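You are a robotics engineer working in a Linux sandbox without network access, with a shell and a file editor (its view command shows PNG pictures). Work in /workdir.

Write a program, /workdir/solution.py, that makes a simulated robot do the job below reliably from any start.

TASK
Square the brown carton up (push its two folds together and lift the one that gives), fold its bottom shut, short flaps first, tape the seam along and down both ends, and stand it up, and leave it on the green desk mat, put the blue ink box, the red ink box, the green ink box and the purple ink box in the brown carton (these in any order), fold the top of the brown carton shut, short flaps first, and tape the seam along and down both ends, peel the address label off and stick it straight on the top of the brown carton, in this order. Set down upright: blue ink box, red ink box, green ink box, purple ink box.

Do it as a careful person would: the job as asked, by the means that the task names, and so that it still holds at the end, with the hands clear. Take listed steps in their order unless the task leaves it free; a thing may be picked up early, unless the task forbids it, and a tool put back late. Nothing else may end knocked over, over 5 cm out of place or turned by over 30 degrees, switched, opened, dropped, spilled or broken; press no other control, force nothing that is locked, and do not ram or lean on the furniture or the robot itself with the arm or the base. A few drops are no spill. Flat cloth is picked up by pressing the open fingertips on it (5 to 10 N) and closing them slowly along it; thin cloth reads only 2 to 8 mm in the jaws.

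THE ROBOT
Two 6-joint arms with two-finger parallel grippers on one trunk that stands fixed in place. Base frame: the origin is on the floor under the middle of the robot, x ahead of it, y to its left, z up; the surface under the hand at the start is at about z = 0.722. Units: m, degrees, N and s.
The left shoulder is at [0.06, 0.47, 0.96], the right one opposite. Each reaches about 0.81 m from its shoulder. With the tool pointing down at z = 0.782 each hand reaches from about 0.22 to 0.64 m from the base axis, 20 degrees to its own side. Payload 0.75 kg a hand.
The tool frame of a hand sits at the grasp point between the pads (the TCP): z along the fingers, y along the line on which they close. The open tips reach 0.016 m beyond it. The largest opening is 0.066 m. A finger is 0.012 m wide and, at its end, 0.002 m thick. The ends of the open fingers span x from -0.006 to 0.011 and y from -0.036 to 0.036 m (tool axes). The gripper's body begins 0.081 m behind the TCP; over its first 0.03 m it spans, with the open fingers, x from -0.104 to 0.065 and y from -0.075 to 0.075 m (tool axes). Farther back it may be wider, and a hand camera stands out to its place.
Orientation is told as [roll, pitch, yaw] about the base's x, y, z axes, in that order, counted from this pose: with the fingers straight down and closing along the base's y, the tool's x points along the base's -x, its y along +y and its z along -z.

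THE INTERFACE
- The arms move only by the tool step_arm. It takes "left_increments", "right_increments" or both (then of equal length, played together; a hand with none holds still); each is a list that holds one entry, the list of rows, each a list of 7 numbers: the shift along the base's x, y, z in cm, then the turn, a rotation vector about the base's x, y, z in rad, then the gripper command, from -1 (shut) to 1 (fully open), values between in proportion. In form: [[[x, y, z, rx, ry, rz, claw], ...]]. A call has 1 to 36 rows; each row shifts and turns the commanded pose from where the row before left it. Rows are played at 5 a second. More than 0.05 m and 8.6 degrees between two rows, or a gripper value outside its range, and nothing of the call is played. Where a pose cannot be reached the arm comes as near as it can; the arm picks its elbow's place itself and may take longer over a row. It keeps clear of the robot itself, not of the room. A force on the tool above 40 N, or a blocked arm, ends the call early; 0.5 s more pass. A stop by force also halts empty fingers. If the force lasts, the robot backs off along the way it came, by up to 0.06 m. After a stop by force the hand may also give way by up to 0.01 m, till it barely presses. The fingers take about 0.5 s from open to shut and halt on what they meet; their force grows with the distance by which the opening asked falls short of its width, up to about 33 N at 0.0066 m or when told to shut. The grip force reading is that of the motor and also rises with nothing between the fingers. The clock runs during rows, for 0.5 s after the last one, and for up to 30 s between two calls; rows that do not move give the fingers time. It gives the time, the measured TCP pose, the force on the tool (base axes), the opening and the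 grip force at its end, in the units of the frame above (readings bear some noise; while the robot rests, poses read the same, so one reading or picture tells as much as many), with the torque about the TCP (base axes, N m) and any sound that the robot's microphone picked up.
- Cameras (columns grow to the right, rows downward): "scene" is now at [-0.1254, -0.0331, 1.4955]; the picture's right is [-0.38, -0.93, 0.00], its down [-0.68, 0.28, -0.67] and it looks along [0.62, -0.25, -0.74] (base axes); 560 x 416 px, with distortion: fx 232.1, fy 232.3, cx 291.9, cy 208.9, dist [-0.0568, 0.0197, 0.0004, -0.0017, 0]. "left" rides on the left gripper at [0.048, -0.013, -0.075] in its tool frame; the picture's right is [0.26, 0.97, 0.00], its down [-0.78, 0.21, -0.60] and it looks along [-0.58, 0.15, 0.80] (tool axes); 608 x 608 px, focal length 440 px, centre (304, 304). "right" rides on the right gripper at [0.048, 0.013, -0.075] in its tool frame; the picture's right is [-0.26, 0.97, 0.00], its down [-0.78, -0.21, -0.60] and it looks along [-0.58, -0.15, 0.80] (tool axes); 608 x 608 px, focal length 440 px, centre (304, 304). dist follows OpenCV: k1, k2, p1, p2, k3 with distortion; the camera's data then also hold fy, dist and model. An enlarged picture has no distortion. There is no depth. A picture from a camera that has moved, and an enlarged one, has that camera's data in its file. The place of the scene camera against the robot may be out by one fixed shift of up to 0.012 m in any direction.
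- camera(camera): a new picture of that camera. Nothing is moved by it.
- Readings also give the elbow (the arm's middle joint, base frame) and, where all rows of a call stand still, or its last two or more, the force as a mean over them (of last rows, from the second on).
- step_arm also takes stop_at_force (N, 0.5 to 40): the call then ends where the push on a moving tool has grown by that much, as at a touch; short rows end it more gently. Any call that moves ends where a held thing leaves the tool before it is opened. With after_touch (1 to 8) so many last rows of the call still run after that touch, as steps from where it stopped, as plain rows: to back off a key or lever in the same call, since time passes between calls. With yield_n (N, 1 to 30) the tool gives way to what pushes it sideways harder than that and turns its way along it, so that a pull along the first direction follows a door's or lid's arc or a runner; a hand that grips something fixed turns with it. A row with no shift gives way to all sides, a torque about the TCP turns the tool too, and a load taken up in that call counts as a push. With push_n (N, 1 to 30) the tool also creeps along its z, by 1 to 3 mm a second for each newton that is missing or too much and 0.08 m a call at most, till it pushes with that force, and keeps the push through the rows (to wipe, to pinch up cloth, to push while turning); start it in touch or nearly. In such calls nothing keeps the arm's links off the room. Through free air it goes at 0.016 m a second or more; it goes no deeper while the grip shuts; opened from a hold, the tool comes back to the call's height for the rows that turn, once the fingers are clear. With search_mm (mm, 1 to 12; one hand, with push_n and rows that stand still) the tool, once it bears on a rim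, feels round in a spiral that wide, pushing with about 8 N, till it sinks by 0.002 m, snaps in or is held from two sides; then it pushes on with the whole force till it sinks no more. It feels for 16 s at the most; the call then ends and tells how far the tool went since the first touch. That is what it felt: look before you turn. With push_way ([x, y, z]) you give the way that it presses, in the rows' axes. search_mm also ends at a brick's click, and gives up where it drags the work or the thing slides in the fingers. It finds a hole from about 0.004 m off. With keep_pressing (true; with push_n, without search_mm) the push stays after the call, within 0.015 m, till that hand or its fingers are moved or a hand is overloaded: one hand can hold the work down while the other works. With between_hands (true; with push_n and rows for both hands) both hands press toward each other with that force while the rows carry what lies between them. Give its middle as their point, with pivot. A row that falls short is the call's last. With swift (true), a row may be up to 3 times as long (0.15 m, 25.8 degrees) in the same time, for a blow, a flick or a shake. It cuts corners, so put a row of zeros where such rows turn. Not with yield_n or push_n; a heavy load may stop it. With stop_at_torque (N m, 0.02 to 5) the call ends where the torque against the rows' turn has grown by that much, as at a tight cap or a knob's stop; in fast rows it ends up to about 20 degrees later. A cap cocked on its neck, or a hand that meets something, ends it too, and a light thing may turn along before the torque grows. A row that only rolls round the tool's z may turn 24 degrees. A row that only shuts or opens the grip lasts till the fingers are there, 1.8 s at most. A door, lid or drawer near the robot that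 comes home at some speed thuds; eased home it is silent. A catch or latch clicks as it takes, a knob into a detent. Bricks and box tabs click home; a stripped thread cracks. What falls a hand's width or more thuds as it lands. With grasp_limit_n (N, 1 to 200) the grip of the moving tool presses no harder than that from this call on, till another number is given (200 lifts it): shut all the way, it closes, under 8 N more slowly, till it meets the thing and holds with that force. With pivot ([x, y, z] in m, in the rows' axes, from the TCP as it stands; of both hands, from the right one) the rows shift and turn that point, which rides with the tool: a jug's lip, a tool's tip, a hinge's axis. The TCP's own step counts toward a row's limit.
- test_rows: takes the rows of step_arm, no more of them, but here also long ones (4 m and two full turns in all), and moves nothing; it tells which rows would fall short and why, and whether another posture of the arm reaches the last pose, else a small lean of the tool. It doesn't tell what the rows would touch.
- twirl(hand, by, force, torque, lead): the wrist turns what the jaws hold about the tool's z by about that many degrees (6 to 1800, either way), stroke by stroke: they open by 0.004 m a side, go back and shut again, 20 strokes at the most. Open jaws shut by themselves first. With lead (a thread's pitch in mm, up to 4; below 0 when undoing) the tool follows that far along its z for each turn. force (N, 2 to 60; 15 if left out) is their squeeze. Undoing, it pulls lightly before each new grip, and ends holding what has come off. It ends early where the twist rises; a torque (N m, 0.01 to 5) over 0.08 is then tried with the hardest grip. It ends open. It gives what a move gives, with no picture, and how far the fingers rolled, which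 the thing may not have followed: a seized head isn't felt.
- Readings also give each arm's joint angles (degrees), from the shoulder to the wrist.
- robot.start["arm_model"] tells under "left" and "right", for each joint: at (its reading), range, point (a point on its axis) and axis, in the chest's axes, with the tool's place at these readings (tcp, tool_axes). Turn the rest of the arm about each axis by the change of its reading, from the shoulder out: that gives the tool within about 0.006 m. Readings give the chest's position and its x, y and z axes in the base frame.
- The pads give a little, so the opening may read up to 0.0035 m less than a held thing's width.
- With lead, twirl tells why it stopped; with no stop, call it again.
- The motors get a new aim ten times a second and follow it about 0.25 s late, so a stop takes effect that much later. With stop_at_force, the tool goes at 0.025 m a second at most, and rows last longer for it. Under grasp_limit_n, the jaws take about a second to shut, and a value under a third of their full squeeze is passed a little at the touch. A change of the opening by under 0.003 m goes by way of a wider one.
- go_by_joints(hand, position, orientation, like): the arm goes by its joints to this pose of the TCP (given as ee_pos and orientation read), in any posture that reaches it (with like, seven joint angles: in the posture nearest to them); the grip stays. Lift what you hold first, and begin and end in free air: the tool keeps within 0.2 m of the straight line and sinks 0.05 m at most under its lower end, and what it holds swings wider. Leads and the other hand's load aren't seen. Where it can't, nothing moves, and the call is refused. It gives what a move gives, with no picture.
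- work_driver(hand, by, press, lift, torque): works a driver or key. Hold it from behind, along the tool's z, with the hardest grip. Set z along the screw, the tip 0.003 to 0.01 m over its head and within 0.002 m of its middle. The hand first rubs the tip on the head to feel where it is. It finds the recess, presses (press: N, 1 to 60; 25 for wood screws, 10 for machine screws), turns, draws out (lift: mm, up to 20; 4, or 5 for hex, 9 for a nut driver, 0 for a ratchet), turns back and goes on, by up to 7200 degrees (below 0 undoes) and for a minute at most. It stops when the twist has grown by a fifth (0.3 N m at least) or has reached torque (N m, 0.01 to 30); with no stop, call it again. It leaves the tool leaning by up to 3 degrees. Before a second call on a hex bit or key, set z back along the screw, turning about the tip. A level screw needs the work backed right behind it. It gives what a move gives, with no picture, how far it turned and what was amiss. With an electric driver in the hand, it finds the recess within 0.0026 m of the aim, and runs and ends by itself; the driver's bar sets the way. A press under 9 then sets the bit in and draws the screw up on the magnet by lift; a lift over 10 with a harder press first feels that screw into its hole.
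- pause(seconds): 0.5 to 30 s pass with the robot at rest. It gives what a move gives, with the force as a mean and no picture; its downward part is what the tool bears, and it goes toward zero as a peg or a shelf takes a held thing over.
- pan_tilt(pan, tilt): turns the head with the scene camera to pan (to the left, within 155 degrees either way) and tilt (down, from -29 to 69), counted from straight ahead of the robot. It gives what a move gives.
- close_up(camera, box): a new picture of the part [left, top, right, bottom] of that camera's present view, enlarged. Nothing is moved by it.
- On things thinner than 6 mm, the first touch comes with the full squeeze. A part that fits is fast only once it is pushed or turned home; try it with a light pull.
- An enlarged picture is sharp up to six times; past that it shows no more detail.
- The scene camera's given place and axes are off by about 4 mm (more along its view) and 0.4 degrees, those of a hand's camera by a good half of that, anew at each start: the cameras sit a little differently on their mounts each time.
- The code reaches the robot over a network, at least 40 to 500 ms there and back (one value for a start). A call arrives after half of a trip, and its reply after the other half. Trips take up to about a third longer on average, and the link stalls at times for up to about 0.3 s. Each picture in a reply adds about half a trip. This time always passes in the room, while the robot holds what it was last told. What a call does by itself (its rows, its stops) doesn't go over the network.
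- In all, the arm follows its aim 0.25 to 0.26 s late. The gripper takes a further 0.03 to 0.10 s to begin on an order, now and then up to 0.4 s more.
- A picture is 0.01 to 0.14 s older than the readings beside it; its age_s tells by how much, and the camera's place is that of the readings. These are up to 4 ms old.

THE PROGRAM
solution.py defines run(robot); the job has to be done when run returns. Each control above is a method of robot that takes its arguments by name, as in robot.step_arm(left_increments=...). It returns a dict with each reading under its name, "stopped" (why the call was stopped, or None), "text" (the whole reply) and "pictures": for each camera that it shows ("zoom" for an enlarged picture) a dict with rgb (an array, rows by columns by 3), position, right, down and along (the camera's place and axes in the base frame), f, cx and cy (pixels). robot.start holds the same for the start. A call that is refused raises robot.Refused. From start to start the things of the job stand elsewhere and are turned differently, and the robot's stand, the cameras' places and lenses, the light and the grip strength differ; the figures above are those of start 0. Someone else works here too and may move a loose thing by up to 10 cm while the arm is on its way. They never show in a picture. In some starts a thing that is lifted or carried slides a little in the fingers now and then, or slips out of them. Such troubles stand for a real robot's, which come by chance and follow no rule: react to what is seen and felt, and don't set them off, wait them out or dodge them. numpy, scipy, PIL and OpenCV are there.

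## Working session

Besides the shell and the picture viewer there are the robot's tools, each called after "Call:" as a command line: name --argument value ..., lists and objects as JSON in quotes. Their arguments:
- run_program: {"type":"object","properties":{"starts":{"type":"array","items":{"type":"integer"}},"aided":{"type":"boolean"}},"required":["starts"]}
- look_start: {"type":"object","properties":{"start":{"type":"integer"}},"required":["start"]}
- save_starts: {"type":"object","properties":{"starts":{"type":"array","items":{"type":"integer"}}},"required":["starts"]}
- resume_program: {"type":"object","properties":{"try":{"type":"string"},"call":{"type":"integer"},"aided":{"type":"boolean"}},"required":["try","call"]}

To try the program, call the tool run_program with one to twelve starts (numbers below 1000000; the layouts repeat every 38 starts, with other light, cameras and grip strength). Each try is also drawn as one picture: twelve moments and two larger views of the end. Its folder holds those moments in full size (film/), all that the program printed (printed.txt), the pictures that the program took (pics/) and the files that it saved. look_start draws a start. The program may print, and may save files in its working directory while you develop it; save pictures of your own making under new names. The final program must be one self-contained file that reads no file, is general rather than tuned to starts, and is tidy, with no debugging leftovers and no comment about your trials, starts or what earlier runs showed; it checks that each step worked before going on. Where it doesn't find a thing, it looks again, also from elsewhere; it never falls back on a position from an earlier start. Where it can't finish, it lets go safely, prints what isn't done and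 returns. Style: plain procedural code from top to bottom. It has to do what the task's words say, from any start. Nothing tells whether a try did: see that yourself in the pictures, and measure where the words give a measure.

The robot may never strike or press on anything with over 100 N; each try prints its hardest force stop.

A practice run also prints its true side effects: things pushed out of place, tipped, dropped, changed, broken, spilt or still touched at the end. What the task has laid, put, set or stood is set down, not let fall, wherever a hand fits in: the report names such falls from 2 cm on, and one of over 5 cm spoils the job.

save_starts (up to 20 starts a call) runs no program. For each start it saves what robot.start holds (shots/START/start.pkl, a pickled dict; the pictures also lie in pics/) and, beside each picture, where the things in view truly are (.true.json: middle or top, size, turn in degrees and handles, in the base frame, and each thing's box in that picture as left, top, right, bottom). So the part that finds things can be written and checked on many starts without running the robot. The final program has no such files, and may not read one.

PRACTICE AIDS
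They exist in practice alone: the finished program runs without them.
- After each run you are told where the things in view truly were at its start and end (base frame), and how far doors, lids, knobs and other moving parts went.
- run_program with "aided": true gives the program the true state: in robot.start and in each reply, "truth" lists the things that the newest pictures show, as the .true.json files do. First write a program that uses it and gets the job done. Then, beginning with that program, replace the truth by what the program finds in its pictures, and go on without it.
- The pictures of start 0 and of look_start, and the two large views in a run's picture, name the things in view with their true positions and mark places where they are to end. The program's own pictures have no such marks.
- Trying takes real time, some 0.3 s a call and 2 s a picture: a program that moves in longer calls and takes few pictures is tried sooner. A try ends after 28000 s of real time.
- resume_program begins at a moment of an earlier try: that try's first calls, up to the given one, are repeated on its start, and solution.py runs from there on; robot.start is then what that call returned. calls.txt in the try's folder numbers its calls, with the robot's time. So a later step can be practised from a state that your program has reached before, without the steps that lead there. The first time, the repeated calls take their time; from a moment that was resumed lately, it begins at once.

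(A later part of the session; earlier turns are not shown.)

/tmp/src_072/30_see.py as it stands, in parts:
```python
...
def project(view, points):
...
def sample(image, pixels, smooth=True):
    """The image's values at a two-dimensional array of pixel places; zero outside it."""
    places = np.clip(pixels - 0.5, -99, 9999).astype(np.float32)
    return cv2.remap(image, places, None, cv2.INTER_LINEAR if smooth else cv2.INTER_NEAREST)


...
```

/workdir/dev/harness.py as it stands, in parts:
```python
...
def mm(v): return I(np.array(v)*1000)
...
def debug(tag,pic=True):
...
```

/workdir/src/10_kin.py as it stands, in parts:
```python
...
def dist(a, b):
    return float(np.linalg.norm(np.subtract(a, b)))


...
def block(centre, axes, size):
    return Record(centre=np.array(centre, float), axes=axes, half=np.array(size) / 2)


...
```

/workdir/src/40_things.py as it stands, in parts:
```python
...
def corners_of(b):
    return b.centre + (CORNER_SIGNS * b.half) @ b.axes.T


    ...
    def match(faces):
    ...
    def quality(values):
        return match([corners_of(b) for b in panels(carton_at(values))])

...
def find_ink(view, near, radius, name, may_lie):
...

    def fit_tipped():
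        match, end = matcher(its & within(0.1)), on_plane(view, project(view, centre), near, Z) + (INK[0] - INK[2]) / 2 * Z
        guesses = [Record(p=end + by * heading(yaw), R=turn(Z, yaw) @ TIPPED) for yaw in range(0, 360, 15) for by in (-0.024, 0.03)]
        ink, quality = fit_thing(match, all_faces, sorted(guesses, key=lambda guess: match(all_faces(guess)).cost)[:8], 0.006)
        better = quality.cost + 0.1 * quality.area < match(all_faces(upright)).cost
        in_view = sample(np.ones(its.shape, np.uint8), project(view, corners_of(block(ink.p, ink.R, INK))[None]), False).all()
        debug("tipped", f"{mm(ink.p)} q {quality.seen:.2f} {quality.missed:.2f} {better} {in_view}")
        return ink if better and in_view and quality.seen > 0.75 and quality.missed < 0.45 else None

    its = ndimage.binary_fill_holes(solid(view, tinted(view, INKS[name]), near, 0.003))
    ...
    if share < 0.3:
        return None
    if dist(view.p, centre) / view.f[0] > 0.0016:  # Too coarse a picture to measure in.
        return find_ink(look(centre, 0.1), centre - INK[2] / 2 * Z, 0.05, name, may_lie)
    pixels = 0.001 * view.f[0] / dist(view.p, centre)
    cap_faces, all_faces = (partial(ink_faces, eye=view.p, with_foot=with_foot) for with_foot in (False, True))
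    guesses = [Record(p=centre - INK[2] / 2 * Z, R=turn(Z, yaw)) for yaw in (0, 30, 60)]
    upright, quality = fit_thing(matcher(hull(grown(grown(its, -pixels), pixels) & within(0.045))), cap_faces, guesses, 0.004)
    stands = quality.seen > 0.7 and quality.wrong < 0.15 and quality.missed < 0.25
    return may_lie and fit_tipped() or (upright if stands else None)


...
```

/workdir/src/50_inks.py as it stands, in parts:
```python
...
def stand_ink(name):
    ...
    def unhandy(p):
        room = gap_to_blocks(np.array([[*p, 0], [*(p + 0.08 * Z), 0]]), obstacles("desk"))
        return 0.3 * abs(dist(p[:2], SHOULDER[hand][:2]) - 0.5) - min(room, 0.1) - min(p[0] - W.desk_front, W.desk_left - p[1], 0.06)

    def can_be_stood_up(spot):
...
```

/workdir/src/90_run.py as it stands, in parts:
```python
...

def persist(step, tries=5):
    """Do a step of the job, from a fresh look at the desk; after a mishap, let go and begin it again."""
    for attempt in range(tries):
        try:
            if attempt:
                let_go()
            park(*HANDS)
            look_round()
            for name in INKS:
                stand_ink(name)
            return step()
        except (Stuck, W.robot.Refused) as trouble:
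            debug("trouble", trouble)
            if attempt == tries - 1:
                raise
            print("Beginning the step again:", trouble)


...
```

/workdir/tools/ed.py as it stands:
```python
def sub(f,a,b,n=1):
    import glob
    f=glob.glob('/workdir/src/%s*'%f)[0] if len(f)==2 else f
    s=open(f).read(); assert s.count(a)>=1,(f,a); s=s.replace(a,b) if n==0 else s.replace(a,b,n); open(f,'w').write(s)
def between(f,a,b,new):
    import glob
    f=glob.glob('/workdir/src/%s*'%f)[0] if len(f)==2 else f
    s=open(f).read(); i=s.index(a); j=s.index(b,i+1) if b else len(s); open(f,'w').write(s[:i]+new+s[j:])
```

```bash
cd /workdir && grep -h "left the tool" runs/07[0-4]*/log.txt | grep '!!' | sed 's/.*step_arm//; s/row [0-9]*/row N/' | cut -c1-110 | sort | uniq -c; grep -n "set_jaws(\|grasp_limit" src/6*.py src/7*.py src/8*.py; sed -n 1,94p src/10_kin.py; sed -n 152,209p src/60_carton.py; cat src/65_flaps.py
```

```text
      1  heard: thud / stopped in row N (left hand): the held thing left the tool; the commanded pose is now the measu
      5  stopped in row N (left hand): the held thing left the tool; the commanded pose is now the measured one
      9  stopped in row N (right hand): the held thing left the tool; the commanded pose is now the measured one
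src/70_tape.py:20:    set_jaws("right", 0.0, grasp_limit_n=200)
src/70_tape.py:32:            set_jaws("right", 0.0, rest=5, grasp_limit_n=14)
src/70_tape.py:44:            set_jaws("right", above.gap)
src/75_pack.py:22:        set_jaws(hand, 0.0)
src/75_pack.py:25:        set_jaws(hand, 0.035)
"""Set up a flat carton, tape its bottom, pack four ink boxes, tape its top and label it."""
from contextlib import suppress
from functools import partial
from itertools import groupby, islice, product
from types import SimpleNamespace as Record

import cv2
import numpy as np
from scipy import ndimage
from scipy.optimize import least_squares
from scipy.spatial.transform import Rotation

HANDS = ("left", "right")
X, Y, Z = np.eye(3)
MAT_Z, TABLE_Z = 0.722, 0.720
MAT_SIZE = np.array([0.30, 0.40])

# All that is known at the moment: the robot, its newest readings, both arms and the things.
W = Record()


class Stuck(Exception):
    """A step could not be done."""


# ---------------------------------------------------------------- geometry

def unit(v):
    v = np.asarray(v, float)
    return v / np.linalg.norm(v)


def dist(a, b):
    return float(np.linalg.norm(np.subtract(a, b)))


def cos(degrees):
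    return np.cos(np.radians(degrees))


def sin(degrees):
    return np.sin(np.radians(degrees))


def wrap(angle, period=360.0):
    return (angle + period / 2) % period - period / 2


def heading(yaw):
    return np.array([cos(yaw), sin(yaw), 0.0])


def yaw_of(v):
    return float(np.degrees(np.arctan2(v[1], v[0])))


def from_rotvec(v):
    return cv2.Rodrigues(np.array(v, float))[0]


def to_rotvec(R):
    return Rotation.from_matrix(R).as_rotvec()


def turn(axis, degrees):
    return from_rotvec(unit(axis) * np.radians(degrees))


def angle_between(R1, R2):
    return float(np.degrees(np.arccos(np.clip((np.trace(R1.T @ R2) - 1) / 2, -1, 1))))


def frame(z, x=None, y=None):
    """Axes with the given z, and with x (or y) as near as can be to the given direction."""
    z = unit(z)
    x = unit(np.cross(y, z) if x is None else x - z * (z @ x))
    return np.column_stack([x, np.cross(z, x), z])


def leaning(yaw, lean, roll=0.0):
    """Tool axes: fingers down, then swung by lean toward yaw; at roll 0 the camera is below."""
    return turn(Z, yaw) @ turn(Y, -lean) @ np.diag([-1.0, 1, -1]) @ turn(Z, roll)


# ---------------------------------------------------------------- arm model

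SHOULDER = {"left": np.array([0.06, 0.47, 0.96]), "right": np.array([0.06, -0.47, 0.96])}
JOINT_SIGN = {"left": np.array([-1.0, 1, 1, -1, 1, -1]), "right": np.ones(6)}
JOINT_LOW = np.array([-175.0, -104, 14, -175, -105, -175])
JOINT_HIGH = np.array([175.0, 70, 178, 175, 126, 175])
UPPER_ARM, FOREARM, HAND_LENGTH, UPPER_ARM_RISE = 0.30584, 0.3, 0.1998, 78.78
JOINT_GIVE = np.array([0.72, 0.147, 0.12, 0.9, 0.5, 5.5])  # degrees per N m
TIP = 0.016
FLANGE_TO_TOOL = np.array([[0.0, 0, 1], [0, 1, 0], [-1, 0, 0]])
def seam_of(carton):
    """The way along the carton's seam from its left end to its right one."""
    return carton.R[:, 0] * np.sign(carton.R[:, 0] @ heading(-60))


def carry(place, yaw, tumble=0):
    """Clamp the carton between both hands and set it down there, its seam along yaw, its near side rolled up by tumble."""
    def turning(share):
        seam = seam_of(W.carton)
        return turn(Z, share * wrap(yaw - yaw_of(seam))) @ turn(-seam, share * tumble)

    def path_of(hand, lean, side, offset):
        carton, seam = W.carton, seam_of(W.carton)
        end = seam if hand == "right" else -seam
        middle = middle_of(carton)
        out = turn(-seam, side - tumble / 2) @ Z
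        R, reach = frame(-sin(lean) * end - cos(lean) * out, x=-out), (OUTSIDE[0] / 2 + 0.001) * end + offset * out
        last = resting(carton, place, turning(1) @ carton.R).p
        top = MAT_Z + 0.175 if tumble else middle[2] + (0.002 if W.packed else 0.02)
        stations = [(at_height(middle + t * (last - middle), top), turning(t)) for t in np.linspace(0, 1, 7)]
        return ([pose(middle + reach + 0.028 * end + 0.03 * out, R, OPEN), pose(middle + reach + 0.02 * end, R),
                 pose(middle + reach)]
                + [pose(p + spin @ reach, spin @ R) for p, spin in stations + [(last, turning(1))]]
                + [pose(last + turning(1) @ (reach + 0.025 * end))])

    goal = resting(W.carton, place, turning(1) @ W.carton.R)
    goal.skew = 90.0
    make_room(footprint(goal, resting(goal, (place + W.carton.p) / 2, turning(0.5) @ W.carton.R)), 0.05)
    sides = (0, -10, 10, -20, -30) if tumble else (0, -20, 20, -40, -55)
    choices = [(lean, side, offset) for side in sides for lean in (56, 49, 63, 70) for offset in (0.012, 0.024)]
    if not tumble and not is_lying(W.carton) and flap_angles(SHORT).min() > 70:
        choices += [(lean, side, 0.03) for lean in (40, 32, 25) for side in (-20, -40, -55, -70)]
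    paths = get_ready("turn the carton", path_of, dict.fromkeys(HANDS, choices), see_carton, ignore=CARTON)
    goal = resting(goal, place, turning(1) @ W.carton.R)
    move_both({hand: paths[hand][1:2] for hand in HANDS})
    settle(*HANDS)
    move_both({hand: paths[hand][2:3] for hand in HANDS}, speed=0.04)
    for i, share in enumerate([0, *np.linspace(0, 1, 7), 1], 2):
        squeeze = 8 * turning(share) @ seam_of(W.carton)
        W.arm["left"].push, W.arm["right"].push = squeeze, -squeeze
        move_both({hand: paths[hand][i:i + 1] for hand in HANDS}, speed=0.05, rest=3 * (i == 2))
        if i in (2, 6, 9, 10): debug("carry")
    relax(*HANDS)
    move_both({hand: paths[hand][-1:] for hand in HANDS}, speed=0.03)
    know_carton(goal)
    see_carton(others=fallen(goal) if tumble else ())


def stand_carton(end_up, place):
    """Roll the carton over, a quarter turn at a time, until that end is up."""
    for _ in range(5):
        if not is_lying(W.carton) and upper_end(W.carton) == end_up:
            return
        if not -102 < yaw_of(seam_of(W.carton)) < -68:
            carry(W.spot, ROLLING_YAW)
        points = W.carton.R[:, 2] * (1 if end_up == TOP else -1)
        carry(place, ROLLING_YAW, -90 if points[0] > 0.3 else 90)
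    raise Stuck("the carton does not stand")
# ---------------------------------------------------------------- the flaps

BRACING = 20  # Pushed only this far, and near its hinge, a flap stays stiff and keeps the carton from sliding.


def flap_angles(sides):
    return W.carton.flaps[upper_end(W.carton), list(sides)]


def side_of(hand, sides):
    """Which of two opposite sides is that hand's."""
    return sorted(sides, key=lambda side: hinge_of(W.carton, TOP, side)[0][1])[hand == "left"]


def flap_angle(hand, sides):
    return flap_angles([side_of(hand, sides)])[0]


def bend_flaps(sides, goals, look_again=lambda: None):
    """With a fingertip, bend each hand's flap to its angle (outward if negative); gives the ways back."""
    def on_flap(hand, angle, lean, swing, roll):
        hinge, out, up = hinge_of(W.carton, upper_end(W.carton), side[hand])
        depth = 0.045 if goals[hand] == BRACING else 0.0275 if goals[hand] > 100 else 0.023
        depth -= np.interp(angle, [-45, -20], [0, 0.0085]) * (way < 0)
        along, lean = np.cross(out, up), min(lean, np.interp(angle, [0, 90, 135, 165], [50, 42, 20, 12]))
        touch = turn(along, way * max(way * angle, 24 - way * lean))  # At first the finger's slope meets the flap's edge.
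        p = hinge + FLAP * turn(along, angle) @ up + touch @ ((CARD_THICKNESS / 2 + 0.0037 * way) * out - depth * up)
        return pose(p, frame(sin(swing) * along - cos(swing) * turn(along, -lean) @ up, y=roll * out), 0.0)

    def first_angle(hand):
        """A nearly upright flap is hard to measure, so the finger begins farther out."""
        angle = flap_angle(hand, sides)
        return angle if way < 0 or angle > 36 else min(angle, 0 if angle > -12 else -36)

    def angles_of(hand):
        first, last = min(way * first_angle(each) for each in goals), max(way * goal for goal in goals.values())
        return way * np.clip(np.linspace(first, last, int((last - first) / 9) + 2), way * first_angle(hand), way * goals[hand])

    def path_of(hand, *choice):
        angles = angles_of(hand)
        path = [on_flap(hand, angle, *choice) for angle in (angles[0] - 18 * way, *angles)]
        beside = path[0].p + 0.02 * (angles[0] * way < -20) * hinge_of(W.carton, TOP, side[hand])[1]
        return [pose(beside + 0.06 * Z, path[0].R, 0.0), pose(beside, path[0].R)] + path[1:]

    side, way = {hand: side_of(hand, sides) for hand in goals}, np.sign(max(goals.values()))
    leans = (50, 35, 22, 12) if way > 0 else (0, -15, 15)
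    choices = [(lean, swing, roll) for lean in leans for swing in (0, 20, -20, 35, -35, 48, -48) for roll in (1, -1)]
    paths = get_ready("bend the flaps", path_of, dict.fromkeys(goals, choices), look_again, ["walls", SHORT], [sides])
    move_both({hand: path[:1] for hand, path in paths.items()})
    settle(*paths)
    move_both({hand: path[1:3] for hand, path in paths.items()}, speed=0.06)
    for i in range(3, min(map(len, paths.values()))):
        normals = {}
        for hand in paths:
            _, out, up = hinge_of(W.carton, upper_end(W.carton), side[hand])
            normals[hand] = -way * turn(np.cross(out, up), angles_of(hand)[i - 2]) @ out
        for _ in range(2):
            for hand in paths:
                push_along(hand, normals[hand], 15 if sides == LONG else 9)
            went = move_both({hand: path[i:i + 1] for hand, path in paths.items()}, speed=0.04)
            behind = {hand: path[i].p - where(hand)[0] for hand, path in paths.items()}
            debug("flaps", False)
            if not went or max(map(np.linalg.norm, behind.values())) > 0.04:
                relax(*paths)
                move_both({hand: [away(hand, 0.08 * Z)] for hand in paths}, speed=0.06)
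                raise Stuck("the flaps do not give")
            if max(behind[hand] @ normals[hand] for hand in paths) < 0.008:
                break
    move_both({hand: [pose()] for hand in paths})
    debug("flaps")
    ways_back = {hand: [aim for aim, angle in zip(path[2:], angles_of(hand)) if angle / goals[hand] > 0.42][::-1]
                 for hand, path in paths.items()}
    W.carton.flaps[upper_end(W.carton), list(side.values())] = [-8 if goal == BRACING else 0.58 * goal for goal in goals.values()]
    know_carton(W.carton)
    return ways_back


def release_flaps(sides, ways_back):
    """Give the creases time to set, then follow the flaps as they spring back."""
    wait(15)
    relax(*ways_back)
    move_both(ways_back, speed=0.05)
    outward = 0.02 * np.sign(flap_angles(sides).max())
    move_both({hand: [away(hand, outward * hinge_of(W.carton, TOP, side_of(hand, sides))[1] + 0.08 * Z)] for hand in ways_back})


def see_flaps(sides):
    """See how far two flaps have sprung back, and that the carton has kept its place."""
    before = W.carton.p
    if sides == SHORT:
        park("left")
    see_carton(sides)
    if dist(W.carton.p, before) > 0.04:
        raise Stuck("the carton has slid away")


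def fold_flaps(sides, goals, least):
    """Bend the left and the right one of two flaps to these angles, until they keep the least ones."""
    for _ in range(4):
        if all((flap_angle(hand, sides) - angle) * goals[0] >= 0 for hand, angle in zip(HANDS, least)):
            return
        release_flaps(sides, bend_flaps(sides, dict(zip(HANDS, goals)), see_carton))
        see_flaps(sides)
    raise Stuck("the carton's flaps spring back")


def pin_short_flap():
    """Lay the left fingers on the left short flap and on its hinge, which holds both the flap and the carton down."""
    def path_of(hand, swing, lean, roll):
        seam = seam_of(W.carton)
        R, p = leaning(yaw_of(seam) - swing, lean, roll), on_seam(0.188, 0) + 0.018 * np.cross(Z, seam)
        return [pose(p + 0.06 * Z, R, 0.0), pose(p + 0.025 * Z), pose(p)]

    choices = [(swing, lean, roll) for roll in (0, 180) for lean in (62, 65) for swing in (20, 10, 28)]
    _, near, down = get_ready("hold the flap", path_of, {"left": choices}, see_carton, ["walls"], [SHORT])["left"]
    move("left", near)
    settle("left")
    move("left", down, speed=0.04)
    W.arm["left"].push = -28 * Z
    move("left", down, rest=2)
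    debug("flaps")


def fold_in_turn(first, ways_back):
    """The first hand has shut its long flap; it holds the carton down by it while the other hand shuts the other."""
    W.arm[first].push = -26 * Z - 3 * hinge_of(W.carton, TOP, side_of(first, LONG))[1]
    move(first, pose(), rest=1)
    ease_off(other(first))
    release_flaps(LONG, ways_back | bend_flaps(LONG, {other(first): 90}))
    see_flaps(LONG)


def fold_long_flaps(least):
    """Fold the long flaps; stiff ones in turn, as the carton slides toward the one that gives first."""
    if flap_angles(LONG).min() < least:
        first = "right" if flap_angle("right", LONG) >= least else "left"
        fold_in_turn(first, bend_flaps(LONG, {first: 90, other(first): BRACING}, see_carton))
    if flap_angles(LONG).min() < least:
        raise Stuck("the carton's flaps spring back")
```

```bash
cd /workdir && cat src/70_tape.py src/80_label.py
```

```text
# ---------------------------------------------------------------- taping

# The fingertips' place and the tool's axes in the gun's axes: the lifted gun swings until its handle rests on the hand.
GUN_GRIP, GUN_HOLD = np.array([-0.046, -0.018, -0.02]), leaning(0, 48.5, 180)
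ROLLER_RADIUS = 0.012


def path_to_gun(hand, lean, swing):
    R, p = W.gun.R @ leaning(swing, lean, 180), W.gun.p + W.gun.R @ (GUN_GRIP + 0.001 * Z)
    return [pose(p + 0.085 * Z, R, 0.055), pose(p + 0.045 * Z, R), pose(p)]


def holds_gun():
    return 0.015 < jaw_gap("right") < 0.032


def seat_gun():
    """Lift the gun in a light grip, so that it swings until its handle rests on the hand; then grip it hard."""
    shift("right", 0.17 * Z, speed=0.05)
    set_jaws("right", 0.0, grasp_limit_n=200)
    debug("gun")


def take_gun():
    choices = [(lean, swing) for swing in (0, 5, -5, 10, -10) for lean in (22, 12, 32, 0)]
    for _ in range(3):
        above, near, down = get_ready("take the tape gun", path_to_gun, {"right": choices},
                                      lambda: see_gun(W.gun.p), ["desk"], ["gun"], False)["right"]
        move("right", near)
        settle("right")
        if move("right", down, speed=0.05, rest=1):
            set_jaws("right", 0.0, rest=5, grasp_limit_n=14)
            if holds_gun():
                balls = np.array([(*(ROLL + 0.027 * heading(yaw)), 0.033) for yaw in range(0, 360, 60)]
                                 + [(0.115, -0.033, 0, 0.036), (-0.09, -0.017, 0, 0.02), (-0.14, -0.017, 0, 0.02)])
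                balls[:, :3] = (balls[:, :3] - GUN_GRIP) @ GUN_HOLD
                W.arm["right"].load = Record(name="gun", mass=0.4, centre=(0.03 * X - GUN_GRIP) @ GUN_HOLD, balls=balls,
                                             contact=(ROLLER + 0.008 * Z - GUN_GRIP) @ GUN_HOLD)
                del W.blocks["gun"]
                if W.gun_left and dist(W.gun.p, W.gun_left.p) > 0.02:  # Someone has given it another place.
                    W.gun_home = W.gun
                W.gun_left = None
                return seat_gun()
            set_jaws("right", above.gap)
        move("right", above)
    raise Stuck("the tape gun cannot be gripped")


def put_gun_back():
    """Stand the gun on its nose and lower the handle, which turns in the fingers."""
    def path_of(hand, lean, swing):
        down = path_to_gun(hand, lean, swing)
        ahead, slopes = W.gun.R @ heading(swing), np.linspace(48 - lean, 3, 6)
        arc = [down[2].p + 0.19 * ((1 - cos(slope)) * ahead + sin(slope) * Z) for slope in slopes]
        return [pose(p, down[0].R, 0.0) for p in (arc[0] + 0.06 * Z, *arc, down[2].p + 0.002 * Z)]

    W.gun = W.gun_home
    choices = [(lean, swing) for swing in (0, 7, -7, 14, -14) for lean in (32, 22, 12, 0)]
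    ways = choose(path_of, {"right": choices}, ["desk"], move_inks=False)
    if not ways:
        raise Stuck("the tape gun cannot be put back")
    go_to_start(ways)
    move("right", *path_of("right", *ways["right"].choice), speed=0.04, rest=1)
    debug("gun")
    W.arm["right"].load = None
    move("right", pose(gap=0.022), pose(gap=0.03), pose(gap=0.055), rest=2)
    shift("right", 0.085 * Z)
    know_gun(W.gun)
    see_gun(W.gun.p)
    W.gun_left = W.gun


def on_seam(along, height):
    """The place that far along the seam from the carton's right end, and that high over its shut flaps."""
    return middle_of(W.carton) + (OUTSIDE[0] / 2 - along) * seam_of(W.carton) + (OUTSIDE[2] / 2 + height) * Z


def roller_at(along, height, tilt):
    """The hand's pose with the middle of the gun's roller there, and the handle tilted forward."""
    forward = -seam_of(W.carton)
    gun = turn(np.cross(Z, forward), tilt) @ np.column_stack([-Z, -forward, np.cross(Z, forward)])
    creep = (0.003 if along < 0.01 else -0.0035) * gun[:, 2]  # Pressed down, the gun turns a little in the fingers.
    return pose(on_seam(along, height) + creep - gun @ GUN_HOLD @ W.arm["right"].load.contact, gun @ GUN_HOLD, 0.0)


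def sight_roller():
    """The gun sits a little differently in each grip: see from its roll of tape how far to the side the roller is."""
    p, R = where("right")
    hub, axle = p + R @ GUN_HOLD.T @ (ROLL - GUN_GRIP), R @ GUN_HOLD[2]
    view = look(hub, 0.12)
    up, asides = unit(np.cross(axle, view.p - hub)), np.arange(-60, 61) / 1000
    front = np.array([hub + 0.054 * turn(axle, angle) @ np.cross(up, axle) for angle in range(-16, 17)])
    tape = sample((view.kind == TAPE).astype(np.float32), project(view, front[:, None] + asides[:, None] * axle))
    score = np.correlate(tape.mean(0), np.repeat([-3, 1, -3], [8, 49, 8]) / 49, "same")
    aside = 1.55 * np.average(asides, weights=np.maximum(score - score.max() + 0.1, 0))
    debug("orange", f"aside {1000 * aside:.0f} q {score.max():.2f}")
    if score.max() < 0.3 or abs(aside) > 0.035:
        raise Stuck("the tape gun sits askew in the hand")
    W.arm["right"].load.contact = (ROLLER + (aside + 0.008) * Z - GUN_GRIP) @ GUN_HOLD


def feel_roller():
    """With the roller on the carton's top, note how far it stands out from the hand."""
    arm = W.arm["right"]
    arm.load.contact = arm.load.contact + (where("right")[0][2] - arm.p[2] - 0.002) * GUN_HOLD[0]


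def roll_tape(path, push):
    """Press the roller on and roll it along the path."""
    beyond = bear_on("right", path[0], push)
    debug("tape")
    went = len(path) == 1 or move("right", *(pose(aim.p + beyond, aim.R) for aim in path[1:]), speed=0.03, spin_speed=15, rest=1)
    if len(path) > 1: debug("tape")
    if not (went and holds_gun()):
        raise Stuck("the tape gun does not roll")


def hold_flaps_shut():
    """Press both long flaps flat with the left hand's open fingers, one on either side of the seam."""
    def path_of(hand, swing, lean, roll):
        R = leaning(yaw_of(seam_of(W.carton)) - swing, lean, roll)
        return [pose(on_seam(0.1, height), R, OPEN) for height in (0.08, 0.055, 0.005)]

    choices = [(swing, lean, roll) for roll in (0, 180) for swing in (0, 12, 22) for lean in (50, 44, 57)]
    _, near, down = get_ready("hold the flaps", path_of, {"left": choices}, lambda: see_carton(LONG), ignore=CARTON)["left"]
    move("left", near)
    settle("left")
    bear_on("left", down, -32 * Z)
    W.carton.flaps[upper_end(W.carton)] = 90
    know_carton(W.carton)
    debug("tape")


def hold_carton_down():
    """Press on the middle of the carton's top from its far side with the left hand."""
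    def path_of(hand, across, along, swing, lean):
        R, p = leaning(yaw_of(seam_of(W.carton)) - swing, lean), on_seam(along, 0.005)
        p = p + across * np.cross(Z, seam_of(W.carton))
        return [pose(p + 0.04 * Z - 0.1 * R[:, 2], R, 0.0), pose(p + 0.02 * Z), pose(p)]

    choices = list(product((0.015, 0.045), (0.11, 0.09, 0.07), (70, 60, 80, 52, 44), (58, 52, 65)))
    _, near, down = get_ready("hold the carton", path_of, {"left": choices}, lambda: None, CARTON, move_inks=False)["left"]
    move("left", near)
    bear_on("left", down, -28 * Z)


def tape_strokes(first, last):
    """The gun's strokes, with these tilts at the two ends: each has its way through the air and its way on the card."""
    r, end = ROLLER_RADIUS, OUTSIDE[0] + ROLLER_RADIUS
    strokes = [([(-0.03, 0.02, first + 15), (-0.03, -0.062, first)], [(0.017 - r, -0.062, first), (0.017 - r, -0.006, first)]),
               ([(-0.018, -0.004, first), (-0.015, 0.027, first + 5), (0.018, 0.027, first + 5)], [(0.018, r, first + 5)]),
               ([(0.014, 0.028, first + 5), (0.034, 0.028, 0)], [(0.034, r, 0), (0.055, r, 0)]),
               ([], [(0.055, r, 0), (0.1, r, 5), (0.15, r, 20), (0.201, r, last)]),
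               ([(end + 0.008, 0.022, last), (end + 0.008, -0.013, last)], [(end - 0.01, -0.013, last), (end - 0.01, -0.05, last)])]
    return [[[roller_at(*place) for place in part] for part in stroke] for stroke in strokes]


def lay_tape():
    """Roll the tape up the carton's right end, over the edge, along the seam and down the left end."""
    def path_of(hand, *tilts):
        return [aim for stroke in tape_strokes(*tilts) for part in stroke for aim in part]

    choices = [(first, last) for last in (55, 50, 62) for first in (-5, 1, 6)]
    ways = choose(path_of, {"right": choices}, CARTON, ["arm"], False)
    if not ways:
        raise Stuck("the tape gun does not reach the seam")
    go_to_start(ways)
    sight_roller()
    along = seam_of(W.carton)
    for number, push in enumerate([-7 * along, -11 * Z, -11 * Z, -11 * Z, 7 * along]):
        if number == 3:  # From here on the tape holds the flaps shut.
            feel_roller()
            ease_off("left")
            park("left")
        if number == 4:
            hold_carton_down()
        through_air, on_card = tape_strokes(*ways["right"].choice)[number]
        if through_air:
            relax("right")
            move("right", *through_air, speed=0.05)
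        if number == 0:
            settle("right")
        roll_tape(on_card, push)


def shows_tape(view, places, margin):
    """Whether there is tape, which is more orange than the card beside it, at all these places of the seam."""
    across = np.cross(Z, seam_of(W.carton))
    points = np.array([[on_seam(*place) + side * across for side in (-0.048, -0.008, 0.008, 0.048)] for place in places])
    orange = sample(cv2.blur(view.hue[..., 0] - view.hue[..., 1], (5, 5)), project(view, points))
    debug("orange", I(100 * (orange[:, 1:3].min(1) - orange[:, ::3].mean(1))))
    return (orange[:, 1:3].min(1) > orange[:, ::3].mean(1) + margin).all()


def is_taped():
    """Look at the seam and the left end from the head, and at the right end from the right hand."""
    def path_of(hand, swing, lean, roll):
        R = leaning(yaw_of(-seam_of(W.carton)) - swing, lean, roll)
        return [pose(looking_at(hand, on_seam(0, -0.02), R, 0.24) + 0.02 * Z, R, OPEN)]

    choices = [(swing, *stance) for swing in (25, 40, 55) for stance in ((10, 0), (0, 0), (70, 180), (60, 180))]
    get_ready("look at the tape", path_of, {"right": choices}, lambda: see_carton(LONG), move_inks=False)
    view, depths = look(W.carton.p, 0.18), (-0.012, -0.032)
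    return (shows_tape(hand_look("right"), [(0, depth) for depth in depths], 0.035)
            & shows_tape(view, [(along, 0) for along in np.linspace(0.013, 0.195, 14)], 0.15)
            & shows_tape(view, [(OUTSIDE[0], depth) for depth in depths], 0.045))


def tape_seam():
    hold_flaps_shut()
    take_gun()
    lay_tape()
    ease_off("right")
    ease_off("left")
    park("left")
    put_gun_back()
    if not is_taped():
        raise Stuck("the tape does not cover the whole seam")
# ---------------------------------------------------------------- the label

LABEL_GRIP = 0.032  # The fingertips hold the label this far from its middle.


def peel_label():
    """Pinch the end of the label that juts out from its feeder, and draw it off."""
    def path_of(hand, lean, roll, swing):
        inward = W.label.R[:, 0]
        R, p = leaning(yaw_of(inward) + swing, lean, roll), W.label.p - LABEL_GRIP * inward + 0.003 * Z
        return [pose(p - 0.03 * inward + 0.06 * Z, R, 0.03), pose(p - 0.025 * inward, R), pose(p),
                pose(p - 0.025 * inward + 0.006 * Z, gap=0.0), pose(p - 0.035 * inward + 0.1 * Z)]

    choices = [(lean, roll, 0) for lean in (72, 66, 60) for roll in (90, -90)]
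    _, near, there, *off = get_ready("peel the label", path_of, {"left": choices}, lambda: see_label(W.label.p), ["label"])["left"]
    move("left", near)
    settle("left")
    move("left", there, speed=0.03)
    debug("label")
    move("left", pose(gap=0.015), pose(gap=0.005), pose(gap=0.0), rest=4)
    debug("label")
    move("left", *off, speed=0.03)
    debug("label")
    balls = np.array(grid((-0.015, 0.015), (0,), (0.01, 0.035, 0.06), 0.02))
    W.arm["left"].load = Record(name="label", mass=0.0, centre=np.zeros(3), balls=balls, contact=np.zeros(3))


def on_label(along, across, height):
    """The place that far from the middle of where the label belongs: toward the right end, sideways and up."""
    return on_seam(OUTSIDE[0] / 2 - along, height) + (0.02 + across) * W.carton.R[:, 1]


def label_over_carton(p, slope, share):
    """By how many degrees the label is askew, if the head sees that share of it before the carton's top; else None."""
    view, yaw = look(p, 0.12), yaw_of(seam_of(W.carton))
    paper = solid(view, (view.kind == WHITE) & (view.light > 0.55), p, 0.016)
    top = draw(view, [on_seam(OUTSIDE[0] / 2, 0) + rectangle(INSIDE - 0.008) @ W.carton.R.T], paper.shape) > 0
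    match = shape_matcher(view, paper & top, of_kind(view, CARD, TAPE), 1.0)
    label, quality = fit_thing(match, label_faces, [Record(p=p, R=turn(Z, yaw) @ turn(Y, slope))], 0.006)
    debug("label", f"{mm(label.p - p)} y{wrap(yaw_of(label.R[:, 0]) - yaw):.1f} q {quality.seen:.2f} {quality.wrong:.2f}")
    return wrap(yaw_of(label.R[:, 0]) - yaw) if quality.seen > share and quality.wrong < 0.1 else None


def lay_label():
    """Lay the label on the carton, free end first; the left hand still holds the other end."""
    def path_of(hand, lean):
        R, length = leaning(yaw_of(seam_of(W.carton)), lean, roll), LABEL[0] / 2 + LABEL_GRIP
        arc = [on_label(LABEL[0] / 2 - length * cos(slope), 0, length * sin(slope) + 0.004) for slope in (40, 27, 14, 0)]
        return [pose(p, R, 0.0) for p in (arc[0] + 0.025 * Z, *arc)]

    def askew(share):
        return label_over_carton(path[1].p + LABEL_GRIP * (cos(34) * seam_of(W.carton) - sin(34) * Z), 34, share)

    roll = 90 * np.sign(W.arm["left"].R[2, 1] * leaning(0, 90, 90)[2, 1])
    path = get_ready("lay the label", path_of, {"left": [(62,), (66,), (57,), (70,)]}, see_carton, CARTON)["left"]
    move("left", *path[:2], speed=0.05)
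    settle("left")
    debug("label")
    if askew(0.1) is None:
        W.arm["left"].load = None
        raise Stuck("the address label is not in the fingers")
    off = askew(0.45) or 0.0
    spin = turn(Z, -off * (abs(off) > 3))
    move("left", *(pose(aim.p, spin @ aim.R) for aim in path[1:]), speed=0.025, rest=1)
    debug("label")
    W.arm["left"].push = -0.5 * Z


def press_label(places):
    """Press on these places of the label with the right fingertips."""
    for place in places:
        move("right", pose(on_label(*place, 0.014)), speed=0.05)
        bear_on("right", pose(on_label(*place, 0.002)), -14 * Z)
        relax("right")
        move("right", pose(on_label(*place, 0.014)), speed=0.05)


def stick_label():
    def path_of(hand, swing, lean, roll):
        R = leaning(yaw_of(seam_of(W.carton)) + swing, lean, roll)
        return [pose(on_label(0.034, 0, height), R, 0.0) for height in (0.06, 0.012, 0.003)]

    if label_over_carton(on_label(0, 0, 0), 0, 0.4) is None:
        if not W.arm["left"].load:
            peel_label()
        lay_label()
    get_ready("press the label", path_of, {"right": list(product((130, 110, 90), (25, 35), (0, 180)))}, lambda: None, CARTON)
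    settle("right")
    press_label([(0.034, 0), (0.017, 0)])
    move("right", pose(on_label(0, 0, 0.014)), speed=0.05)
    bear_on("right", pose(on_label(0, 0, 0.002)), -14 * Z)
    debug("label")
    if W.arm["left"].load:  # The right hand holds the label down while the left fingers come off its glue.
        relax("left")
        W.arm["left"].load, p = None, W.arm["left"].p + 0.004 * Z
        move("left", pose(p, gap=0.01), rest=2)
        move("left", pose(p - 0.04 * seam_of(W.carton)), speed=0.02)
        debug("label")
        ease_off("left")
        park("left")
    relax("right")
    move("right", pose(on_label(0, 0, 0.014)), speed=0.05)
    press_label([(-0.017, 0), (-0.034, 0), *((along * way, 0.018 * way) for way in (1, -1) for along in (-0.034, 0, 0.034))])
    ease_off("right")
    park("right")
    debug("label")
    if label_over_carton(on_label(0, 0, 0), 0, 0.85) is None:
        raise Stuck("the address label does not lie on the carton")
```

```bash
cd /workdir && PYTHONPATH=tools python3 - <<'EOF'
from ed import *
sub('40','''        better = quality.cost + 0.1 * quality.area < match(all_faces(upright)).cost
        in_view = sample(np.ones(its.shape, np.uint8), project(view, corners_of(block(ink.p, ink.R, INK))[None]), False).all()
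        debug("tipped", f"{mm(ink.p)} q {quality.seen:.2f} {quality.missed:.2f} {better} {in_view}")
        return ink if better and in_view and quality.seen > 0.75 and quality.missed < 0.45 else None
''','''        debug("tipped", f"{mm(ink.p)} q {quality.seen:.2f} {quality.missed:.2f}")
        if quality.seen < 0.75 or quality.cost + 0.1 * quality.area > match(all_faces(upright)).cost:
            return standing
        in_view = sample(np.ones(its.shape, np.uint8), project(view, corners_of(block(ink.p, ink.R, INK))[None]), False).all()
        return ink if in_view and quality.missed < 0.45 else None
''')
sub('40','''    stands = quality.seen > 0.7 and quality.wrong < 0.15 and quality.missed < 0.25
    return may_lie and fit_tipped() or (upright if stands else None)
''','''    standing = upright if quality.seen > 0.7 and quality.wrong < 0.15 and quality.missed < 0.25 else None
    return tipped_or_standing() if may_lie else standing
''')
sub('40','def fit_tipped():','def tipped_or_standing():')
sub('50','''        return 0.3 * abs(dist(p[:2], SHOULDER[hand][:2]) - 0.5) - min(room, 0.1) - min(p[0] - W.desk_front, W.desk_left - p[1], 0.06)
''','''        to_edge = min(p[0] - W.desk_front, W.desk_left - p[1], 0.12)
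        return 0.3 * abs(dist(p[:2], SHOULDER[hand][:2]) - 0.5) - min(room, 0.1) - to_edge
''')
sub('90','def persist(step, tries=5):','def persist(step, tries=7):')
EOF
sed -n '436,474p' runs/074_start141/calls.txt | cut -c1-160; ls runs/074_start141/film; python3 tools/inkfit.py 074_start141 236 240 2>&1 | tail -5; cat src/30_see.py
```

```text
436 933.5 s close_up
437 937.2 s step_arm
438 938.7 s step_arm
439 939.7 s step_arm
440 941.4 s step_arm
441 942.8 s step_arm
442 944.1 s step_arm
443 945.3 s step_arm
444 946.7 s step_arm
445 948.0 s step_arm
446 949.2 s step_arm
447 950.7 s step_arm
448 952.0 s step_arm
449 953.2 s step_arm
450 954.7 s step_arm
451 955.9 s step_arm
452 957.1 s step_arm
453 958.4 s step_arm
454 959.6 s step_arm
455 961.1 s step_arm
456 962.9 s step_arm
457 964.9 s step_arm
458 967.3 s step_arm
459 969.9 s step_arm
460 971.5 s step_arm
461 972.4 s step_arm
462 974.1 s step_arm
463 976.0 s step_arm
464 977.8 s step_arm
465 979.0 s step_arm
466 981.4 s step_arm
467 990.0 s pause
468 992.6 s step_arm
469 994.0 s step_arm
470 995.2 s step_arm
471 998.2 s step_arm
472 998.3 s close_up
473 999.4 s step_arm
474 1000.9 s step_arm
00_0s.png
01_36s.png
02_73s.png
03_115s.png
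04_166s.png
05_238s.png
06_383s.png
07_541s.png
08_706s.png
09_834s.png
10_976s.png
11_1099s.png
237 tipped 296 99 743 q 0.98 0.50
237 left blue tipped missed
239 left blue tipped missed
074_start141 ok 0 miss 8
# ---------------------------------------------------------------- pictures

WHITE, MAT, CARD, TAPE, RED, BLUE, GREEN, PURPLE, DARK = range(9)
# Redness and blueness (logarithms of red and of blue over green) of these kinds of surface.
HUES = np.float32([(0, 0), (-0.47, -0.15), (0.2, -0.29), (0.4, -0.75), (1.05, -0.07), (-0.52, 0.63),
                   (-0.74, -0.55), (0.45, 0.8)])
SIGHT = {"left": np.array([-0.58, 0.15, 0.8]), "right": np.array([-0.58, -0.15, 0.8])}
SCENE_ERROR_SPREAD = np.array([0.008, 0.008, 0.008, 0.007, 0.007, 0.007])


def as_view(picture):
    axes = np.column_stack([picture["right"], picture["down"], picture["along"]])
    return Record(rgb=np.asarray(picture["rgb"]), p=np.array(picture["position"], float), R=axes,
                  f=np.array([picture["f"], picture.get("fy", picture["f"])]),
                  centre=np.array([picture["cx"], picture["cy"]]), dist=picture.get("dist"))


def moved(view, p, R):
    return Record(**{**vars(view), "p": p, "R": R})


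def true_scene_view(view, error):
    return moved(view, view.p + error[:3], from_rotvec(error[3:]) @ view.R)


def true_hand_view(view, hand, q, error):
    (p0, R0), (p, R) = chain(hand, q)[:2], chain(hand, q, error)[:2]
    return moved(view, p + R @ (R0.T @ (view.p - p0) + error[13:16]),
                 R @ from_rotvec(error[16:]) @ R0.T @ view.R)


def project(view, points):
    local = (np.asarray(points) - view.p) @ view.R
    xy = local[..., :2] / np.maximum(local[..., 2:], 0.005)
    if view.dist is not None:
        r2 = (xy ** 2).sum(-1, keepdims=True)
        xy = xy * (1 + view.dist[0] * r2 + view.dist[1] * r2 ** 2)
    return view.centre + view.f * xy


def on_plane(view, pixels, point, normal=Z):
    """Where the rays through these pixels meet a plane."""
    xy = (np.asarray(pixels, float) - view.centre) / view.f
    rays = np.concatenate([xy, np.ones_like(xy[..., :1])], -1) @ view.R.T
    return view.p + rays * (((point - view.p) @ normal) / (rays @ normal))[..., None]


def sample(image, pixels, smooth=True):
    """The image's values at a two-dimensional array of pixel places; zero outside it."""
    places = np.clip(pixels - 0.5, -99, 9999).astype(np.float32)
    return cv2.remap(image, places, None, cv2.INTER_LINEAR if smooth else cv2.INTER_NEAREST)


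def add_colours(view, white=None):
    """Add the brightness (against the desk's white) and the kind of surface of each pixel."""
    rgb = cv2.GaussianBlur(view.rgb.astype(np.float32), (0, 0), 0.8) + 2
    if white is None:
        pixels = rgb[::4, ::4].reshape(-1, 3)
        darkest = pixels.min(1)
        white = np.median(pixels[darkest >= np.percentile(darkest, 88)], 0)
    rgb = rgb / white
    view.white, view.light, view.hue = white, rgb.mean(2), np.log(rgb[..., ::2] / rgb[..., 1:2])
    view.kind = ((HUES ** 2).sum(1) - 2 * view.hue @ HUES.T).argmin(2).astype(np.uint8)
    view.kind[view.light < np.where(view.kind == WHITE, 0.5, 0.1)] = DARK
    return view


def scene_picture(points):
    """An enlarged picture from the head that just holds these points."""
    pixels = project(W.head, points)
    size = np.array(W.head.rgb.shape[1::-1])
    span = size * min(1.0, max((np.ptp(pixels, axis=0) / size).max(), 1 / 6))
    corner = np.clip((pixels.min(0) + pixels.max(0) - span) / 2, 0, size - span)
    box = [int(v) for v in (*corner, *(corner + span))]
    return as_view(W.robot.close_up(camera="scene", box=box)["pictures"]["zoom"])


def around(centre, radius):
    return centre + radius * np.vstack([W.head.R.T[:2], -W.head.R.T[:2]])


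def look(centre, radius):
    """A picture from the head of what lies within radius of centre."""
    view = true_scene_view(scene_picture(around(centre, radius)), W.scene_error)
    return add_colours(view, W.white.get("scene"))


def hand_look(hand):
    view = as_view(W.robot.camera(camera=hand)["pictures"][hand])
    return add_colours(true_hand_view(view, hand, read_joints(hand), W.arm[hand].error), W.white.get(hand))


def from_above(view, image, centre, half, cell=0.002, smooth=False):
    """The image laid out on the level plane through centre (rows along x), and each cell's place."""
    ticks = np.arange(-half, half, cell)
    places = centre + ticks[:, None, None] * X + ticks[None, :, None] * Y
    return sample(image, project(view, places), smooth), places


def best_rectangle(score, places, size, yaws):
    """Middle, yaw and mean score of the rectangle that covers most of a score laid out from above."""
    cell = dist(places[0, 0], places[1, 0])
    middle = (np.array(score.shape) - 1) / 2
    best = (-np.inf,)
    for yaw in yaws:
        spin = cv2.getRotationMatrix2D(tuple(middle), -float(yaw), 1)
        turned = cv2.warpAffine(score.astype(np.float32), spin, score.shape)
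        means = cv2.blur(turned, (round(size[1] / cell), round(size[0] / cell)), borderType=cv2.BORDER_CONSTANT)
        if means.max() > best[0]:
            offset = (np.array(np.unravel_index(means.argmax(), means.shape)) - middle) * cell
            best = (means.max(), places.mean((0, 1)) + turn(Z, yaw) @ np.append(offset, 0), float(yaw))
    return best[1], best[2], float(best[0])


def outline(corners, spacing=0.006, closed=True):
    """Points along a polygon, and its direction at each."""
    points, ways = [], []
    for a, b in zip(corners if closed else corners[:-1], np.roll(corners, -1, 0)):
        count = max(1, int(dist(a, b) / spacing))
        points += [a + (b - a) * (i + 0.5) / count for i in range(count)]
        ways += [unit(b - a)] * count
    return np.array(points), np.array(ways)


def rectangle(size):
    return np.array([[1, 1, 0], [-1, 1, 0], [-1, -1, 0], [1, -1, 0]]) * np.append(size[:2], 0) / 2


def find_edges(view, points, ways, inside, outside, reach):
    """Near each point of an outline (anticlockwise), the pixel where inside changes to outside."""
    pixels = project(view, points)
    along = project(view, points + 0.001 * ways) - pixels
    normals = along[:, ::-1] * [-1, 1] / (np.linalg.norm(along, axis=1, keepdims=True) + 1e-9)
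    offsets = np.arange(-reach - 4, reach + 4.1, 0.5)
    lines = pixels[:, None] + offsets[:, None] * normals[:, None]
    colour = sample(view.rgb.astype(np.float32), lines)
    change = ndimage.gaussian_filter1d(np.linalg.norm(colour[:, 10:-6] - colour[:, 6:-10], axis=2), 1.5, axis=1)
    change *= sample(inside.astype(np.uint8), lines, False)[:, :-16]
    change *= sample(outside.astype(np.uint8), lines, False)[:, 16:]
    found = (change.max(1) > 8) & ((points - view.p) @ view.R[:, 2] > 0.03)
    return pixels + offsets[8 + change.argmax(1), None] * normals, normals, found


def edge_misfit(view, points, edges):
    pixels, normals, found = edges
    return ((project(view, points[found]) - pixels[found]) * normals[found]).sum(1)


# ---------------------------------------------------------------- calibration on the mat

def spot_mat(view):
    kinds, places = from_above(view, view.kind, np.array([0.45, -0.15, MAT_Z]), 0.5, 0.004)
    score = 1.0 * (kinds == MAT) + 0.15 * (kinds == CARD) - 1.0 * (kinds == WHITE)
    centre, yaw, share = best_rectangle(score, places, MAT_SIZE, range(-20, 21, 2))
    return (centre, yaw) if share > 0.2 else None


def find_mat():
    """Turn the head to the mat; it stays so from here on."""
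    for pan, tilt in ((-12, 50), (-35, 50), (15, 50)):
        note(W.robot.pan_tilt(pan=pan, tilt=tilt))
        note(W.robot.pause(seconds=0.5))
        W.head = add_colours(as_view(W.robot.camera(camera="scene")["pictures"]["scene"]))
        found = spot_mat(W.head)
        if found:
            W.mat, W.mat_yaw = found
            return
    raise Stuck("the green desk mat is not in sight")


def looking_at(hand, place, R, distance):
    """Where the fingertips are when the hand, with these axes, has its camera aimed at that place."""
    return place - R @ (distance * SIGHT[hand] + [0.048, 0, -0.091])


def viewing_postures(hand, place, count):
    """Postures, as unlike as can be, in which the hand's camera sees that place."""
    options = []
    for yaw in range(0, 360, 30):
        for lean in (10, 30, 50):
            for roll in range(0, 360, 40):
                R = leaning(yaw, lean, roll)
                p = looking_at(hand, place, R, 0.42)
                for q in postures(hand, p, R)[:1]:
                    if R[2] @ SIGHT[hand] < -0.6 and p[0] > 0.26 and joint_room(q) > 8 and q[4] > 20 and abs(q[3]) < 110:
                        options.append(q)
    options = [q for q in options if clearance(hand, q, OPEN) > 0.06]
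    if len(options) <= count:
        return options
    marks = np.array([[*(q[:3] / 30), q[3] / 40, q[4] / 35, cos(q[5]), sin(q[5])] for q in options])
    chosen = [int(marks[:, 1].argmax())]
    while len(chosen) < count:
        chosen.append(int(np.linalg.norm(marks[:, None] - marks[chosen], axis=2).min(1).argmax()))
    return sorted((options[i] for i in chosen), key=lambda q: q[5])


def fit_errors(shots):
    """Fit the mat's place and the errors of the head and both arms to pictures of the mat."""
    count = len(ARM_ERROR_SPREAD)
    spread = np.r_[0.1, 0.1, 5.0, SCENE_ERROR_SPREAD, ARM_ERROR_SPREAD, ARM_ERROR_SPREAD]
    first = np.r_[W.mat[:2], W.mat_yaw, np.zeros(len(spread) - 3)]
    part = {"scene": slice(3, 9), "left": slice(9, 9 + count), "right": slice(9 + count, None)}
    rim, ways = outline(rectangle(MAT_SIZE), 0.008)

    def laid_out(x):
        values = first + x * spread
        views = [true_scene_view(view, values[part[camera]]) if camera == "scene"
                 else true_hand_view(view, camera, q, values[part[camera]]) for camera, q, view in shots]
        return views, rim @ turn(Z, values[2]).T + [values[0], values[1], MAT_Z]

    def misfits(x):
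        views, points = laid_out(x)
        return [edge_misfit(view, points, found) for view, found in zip(views, edges)]

    x = np.zeros(len(spread))
    for reach in (60, 30, 12, 5, 3):
        views, points = laid_out(x)
        edges = [find_edges(view, points, ways @ turn(Z, W.mat_yaw).T, view.kind == MAT, view.kind == WHITE, reach)
                 for view in views]
        misfit = np.concatenate(misfits(x))
        slopes = np.column_stack([(np.concatenate(misfits(x + 0.001 * e)) - misfit) / 0.001 for e in np.eye(len(x))])
        step = np.zeros(len(x))
        for scale in np.geomspace(reach, reach / 5, 8):
            weighted = slopes.T / (1 + ((misfit + slopes @ step) / scale) ** 2) ** 2 / (1.2 * reach) ** 2
            step = -np.linalg.solve(weighted @ slopes + np.eye(len(x)), weighted @ misfit + x)
        x += step
    values = first + x * spread
    W.mat, W.mat_yaw, W.scene_error = np.append(values[:2], MAT_Z), values[2], values[part["scene"]]
    for hand, arm in W.arm.items():
        arm.error = values[part[hand]]
        arm.p, arm.R = chain(hand, arm.q, arm.error)[:2]
    return [int((np.abs(misfit) < 1.5).sum()) for misfit in misfits(x)]


def calibrate():
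    """Learn where the fingertips and the cameras truly are, by looking at the mat with all three."""
    shots = [("scene", None, add_colours(scene_picture(W.mat + rectangle(MAT_SIZE + 0.08))))]
    for count in (8, 11):
        for hand in HANDS:
            for q in viewing_postures(hand, W.mat, count):
                travel(hand, q)
                note(W.robot.pause(seconds=0.5))
                view = as_view(W.robot.camera(camera=hand)["pictures"][hand])
                shots.append((hand, read_joints(hand), add_colours(view)))
            park(hand)
        hits = fit_errors(shots)
        good = [camera for (camera, _, _), n in zip(shots, hits) if n > 30]
        if "scene" in good and min(good.count(hand) for hand in HANDS) >= 6:
            for camera in set(good):
                W.white[camera] = np.median([view.white for name, _, view in shots if name == camera], 0)
            return
    raise Stuck("the cameras do not agree on where the mat is")


def wake_up(robot):
    """Take the arms out of the way, find the mat and calibrate on it."""
    W.robot, W.reading, W.white, W.heard = robot, robot.start, {}, []
    W.arm = {hand: Record(error=NO_ERROR, way=np.zeros(6), gap=OPEN, load=None, push=np.zeros(3)) for hand in HANDS}
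    for hand in HANDS:
        adopt_measured(hand)
    play({hand: joint_steps(hand, legs_of([arm.q, lifted(hand, arm.q, 0.08), PARKED[hand] + [0, 4, 4, 0, 0, 0]]), OPEN, 0.18)
          for hand, arm in W.arm.items()})
    for hand in HANDS:
        go_by_joints(hand, PARKED[hand])
    find_mat()
    W.blocks = {"desk": [block([0.5, 0, TABLE_Z - 0.5], np.eye(3), [2, 3, 1])],
                "deck": [block([-0.317, 0, 0.335], np.eye(3), [1, 1.3, 1])],
                "sheet": [block(W.mat + [0.46, 0, 0.14], np.eye(3), [0.4, 0.5, 0.3])],
                "unknown": [block(W.mat + 0.04 * Z, np.eye(3), [0.6, 1.0, 0.08])]}
    calibrate()
```

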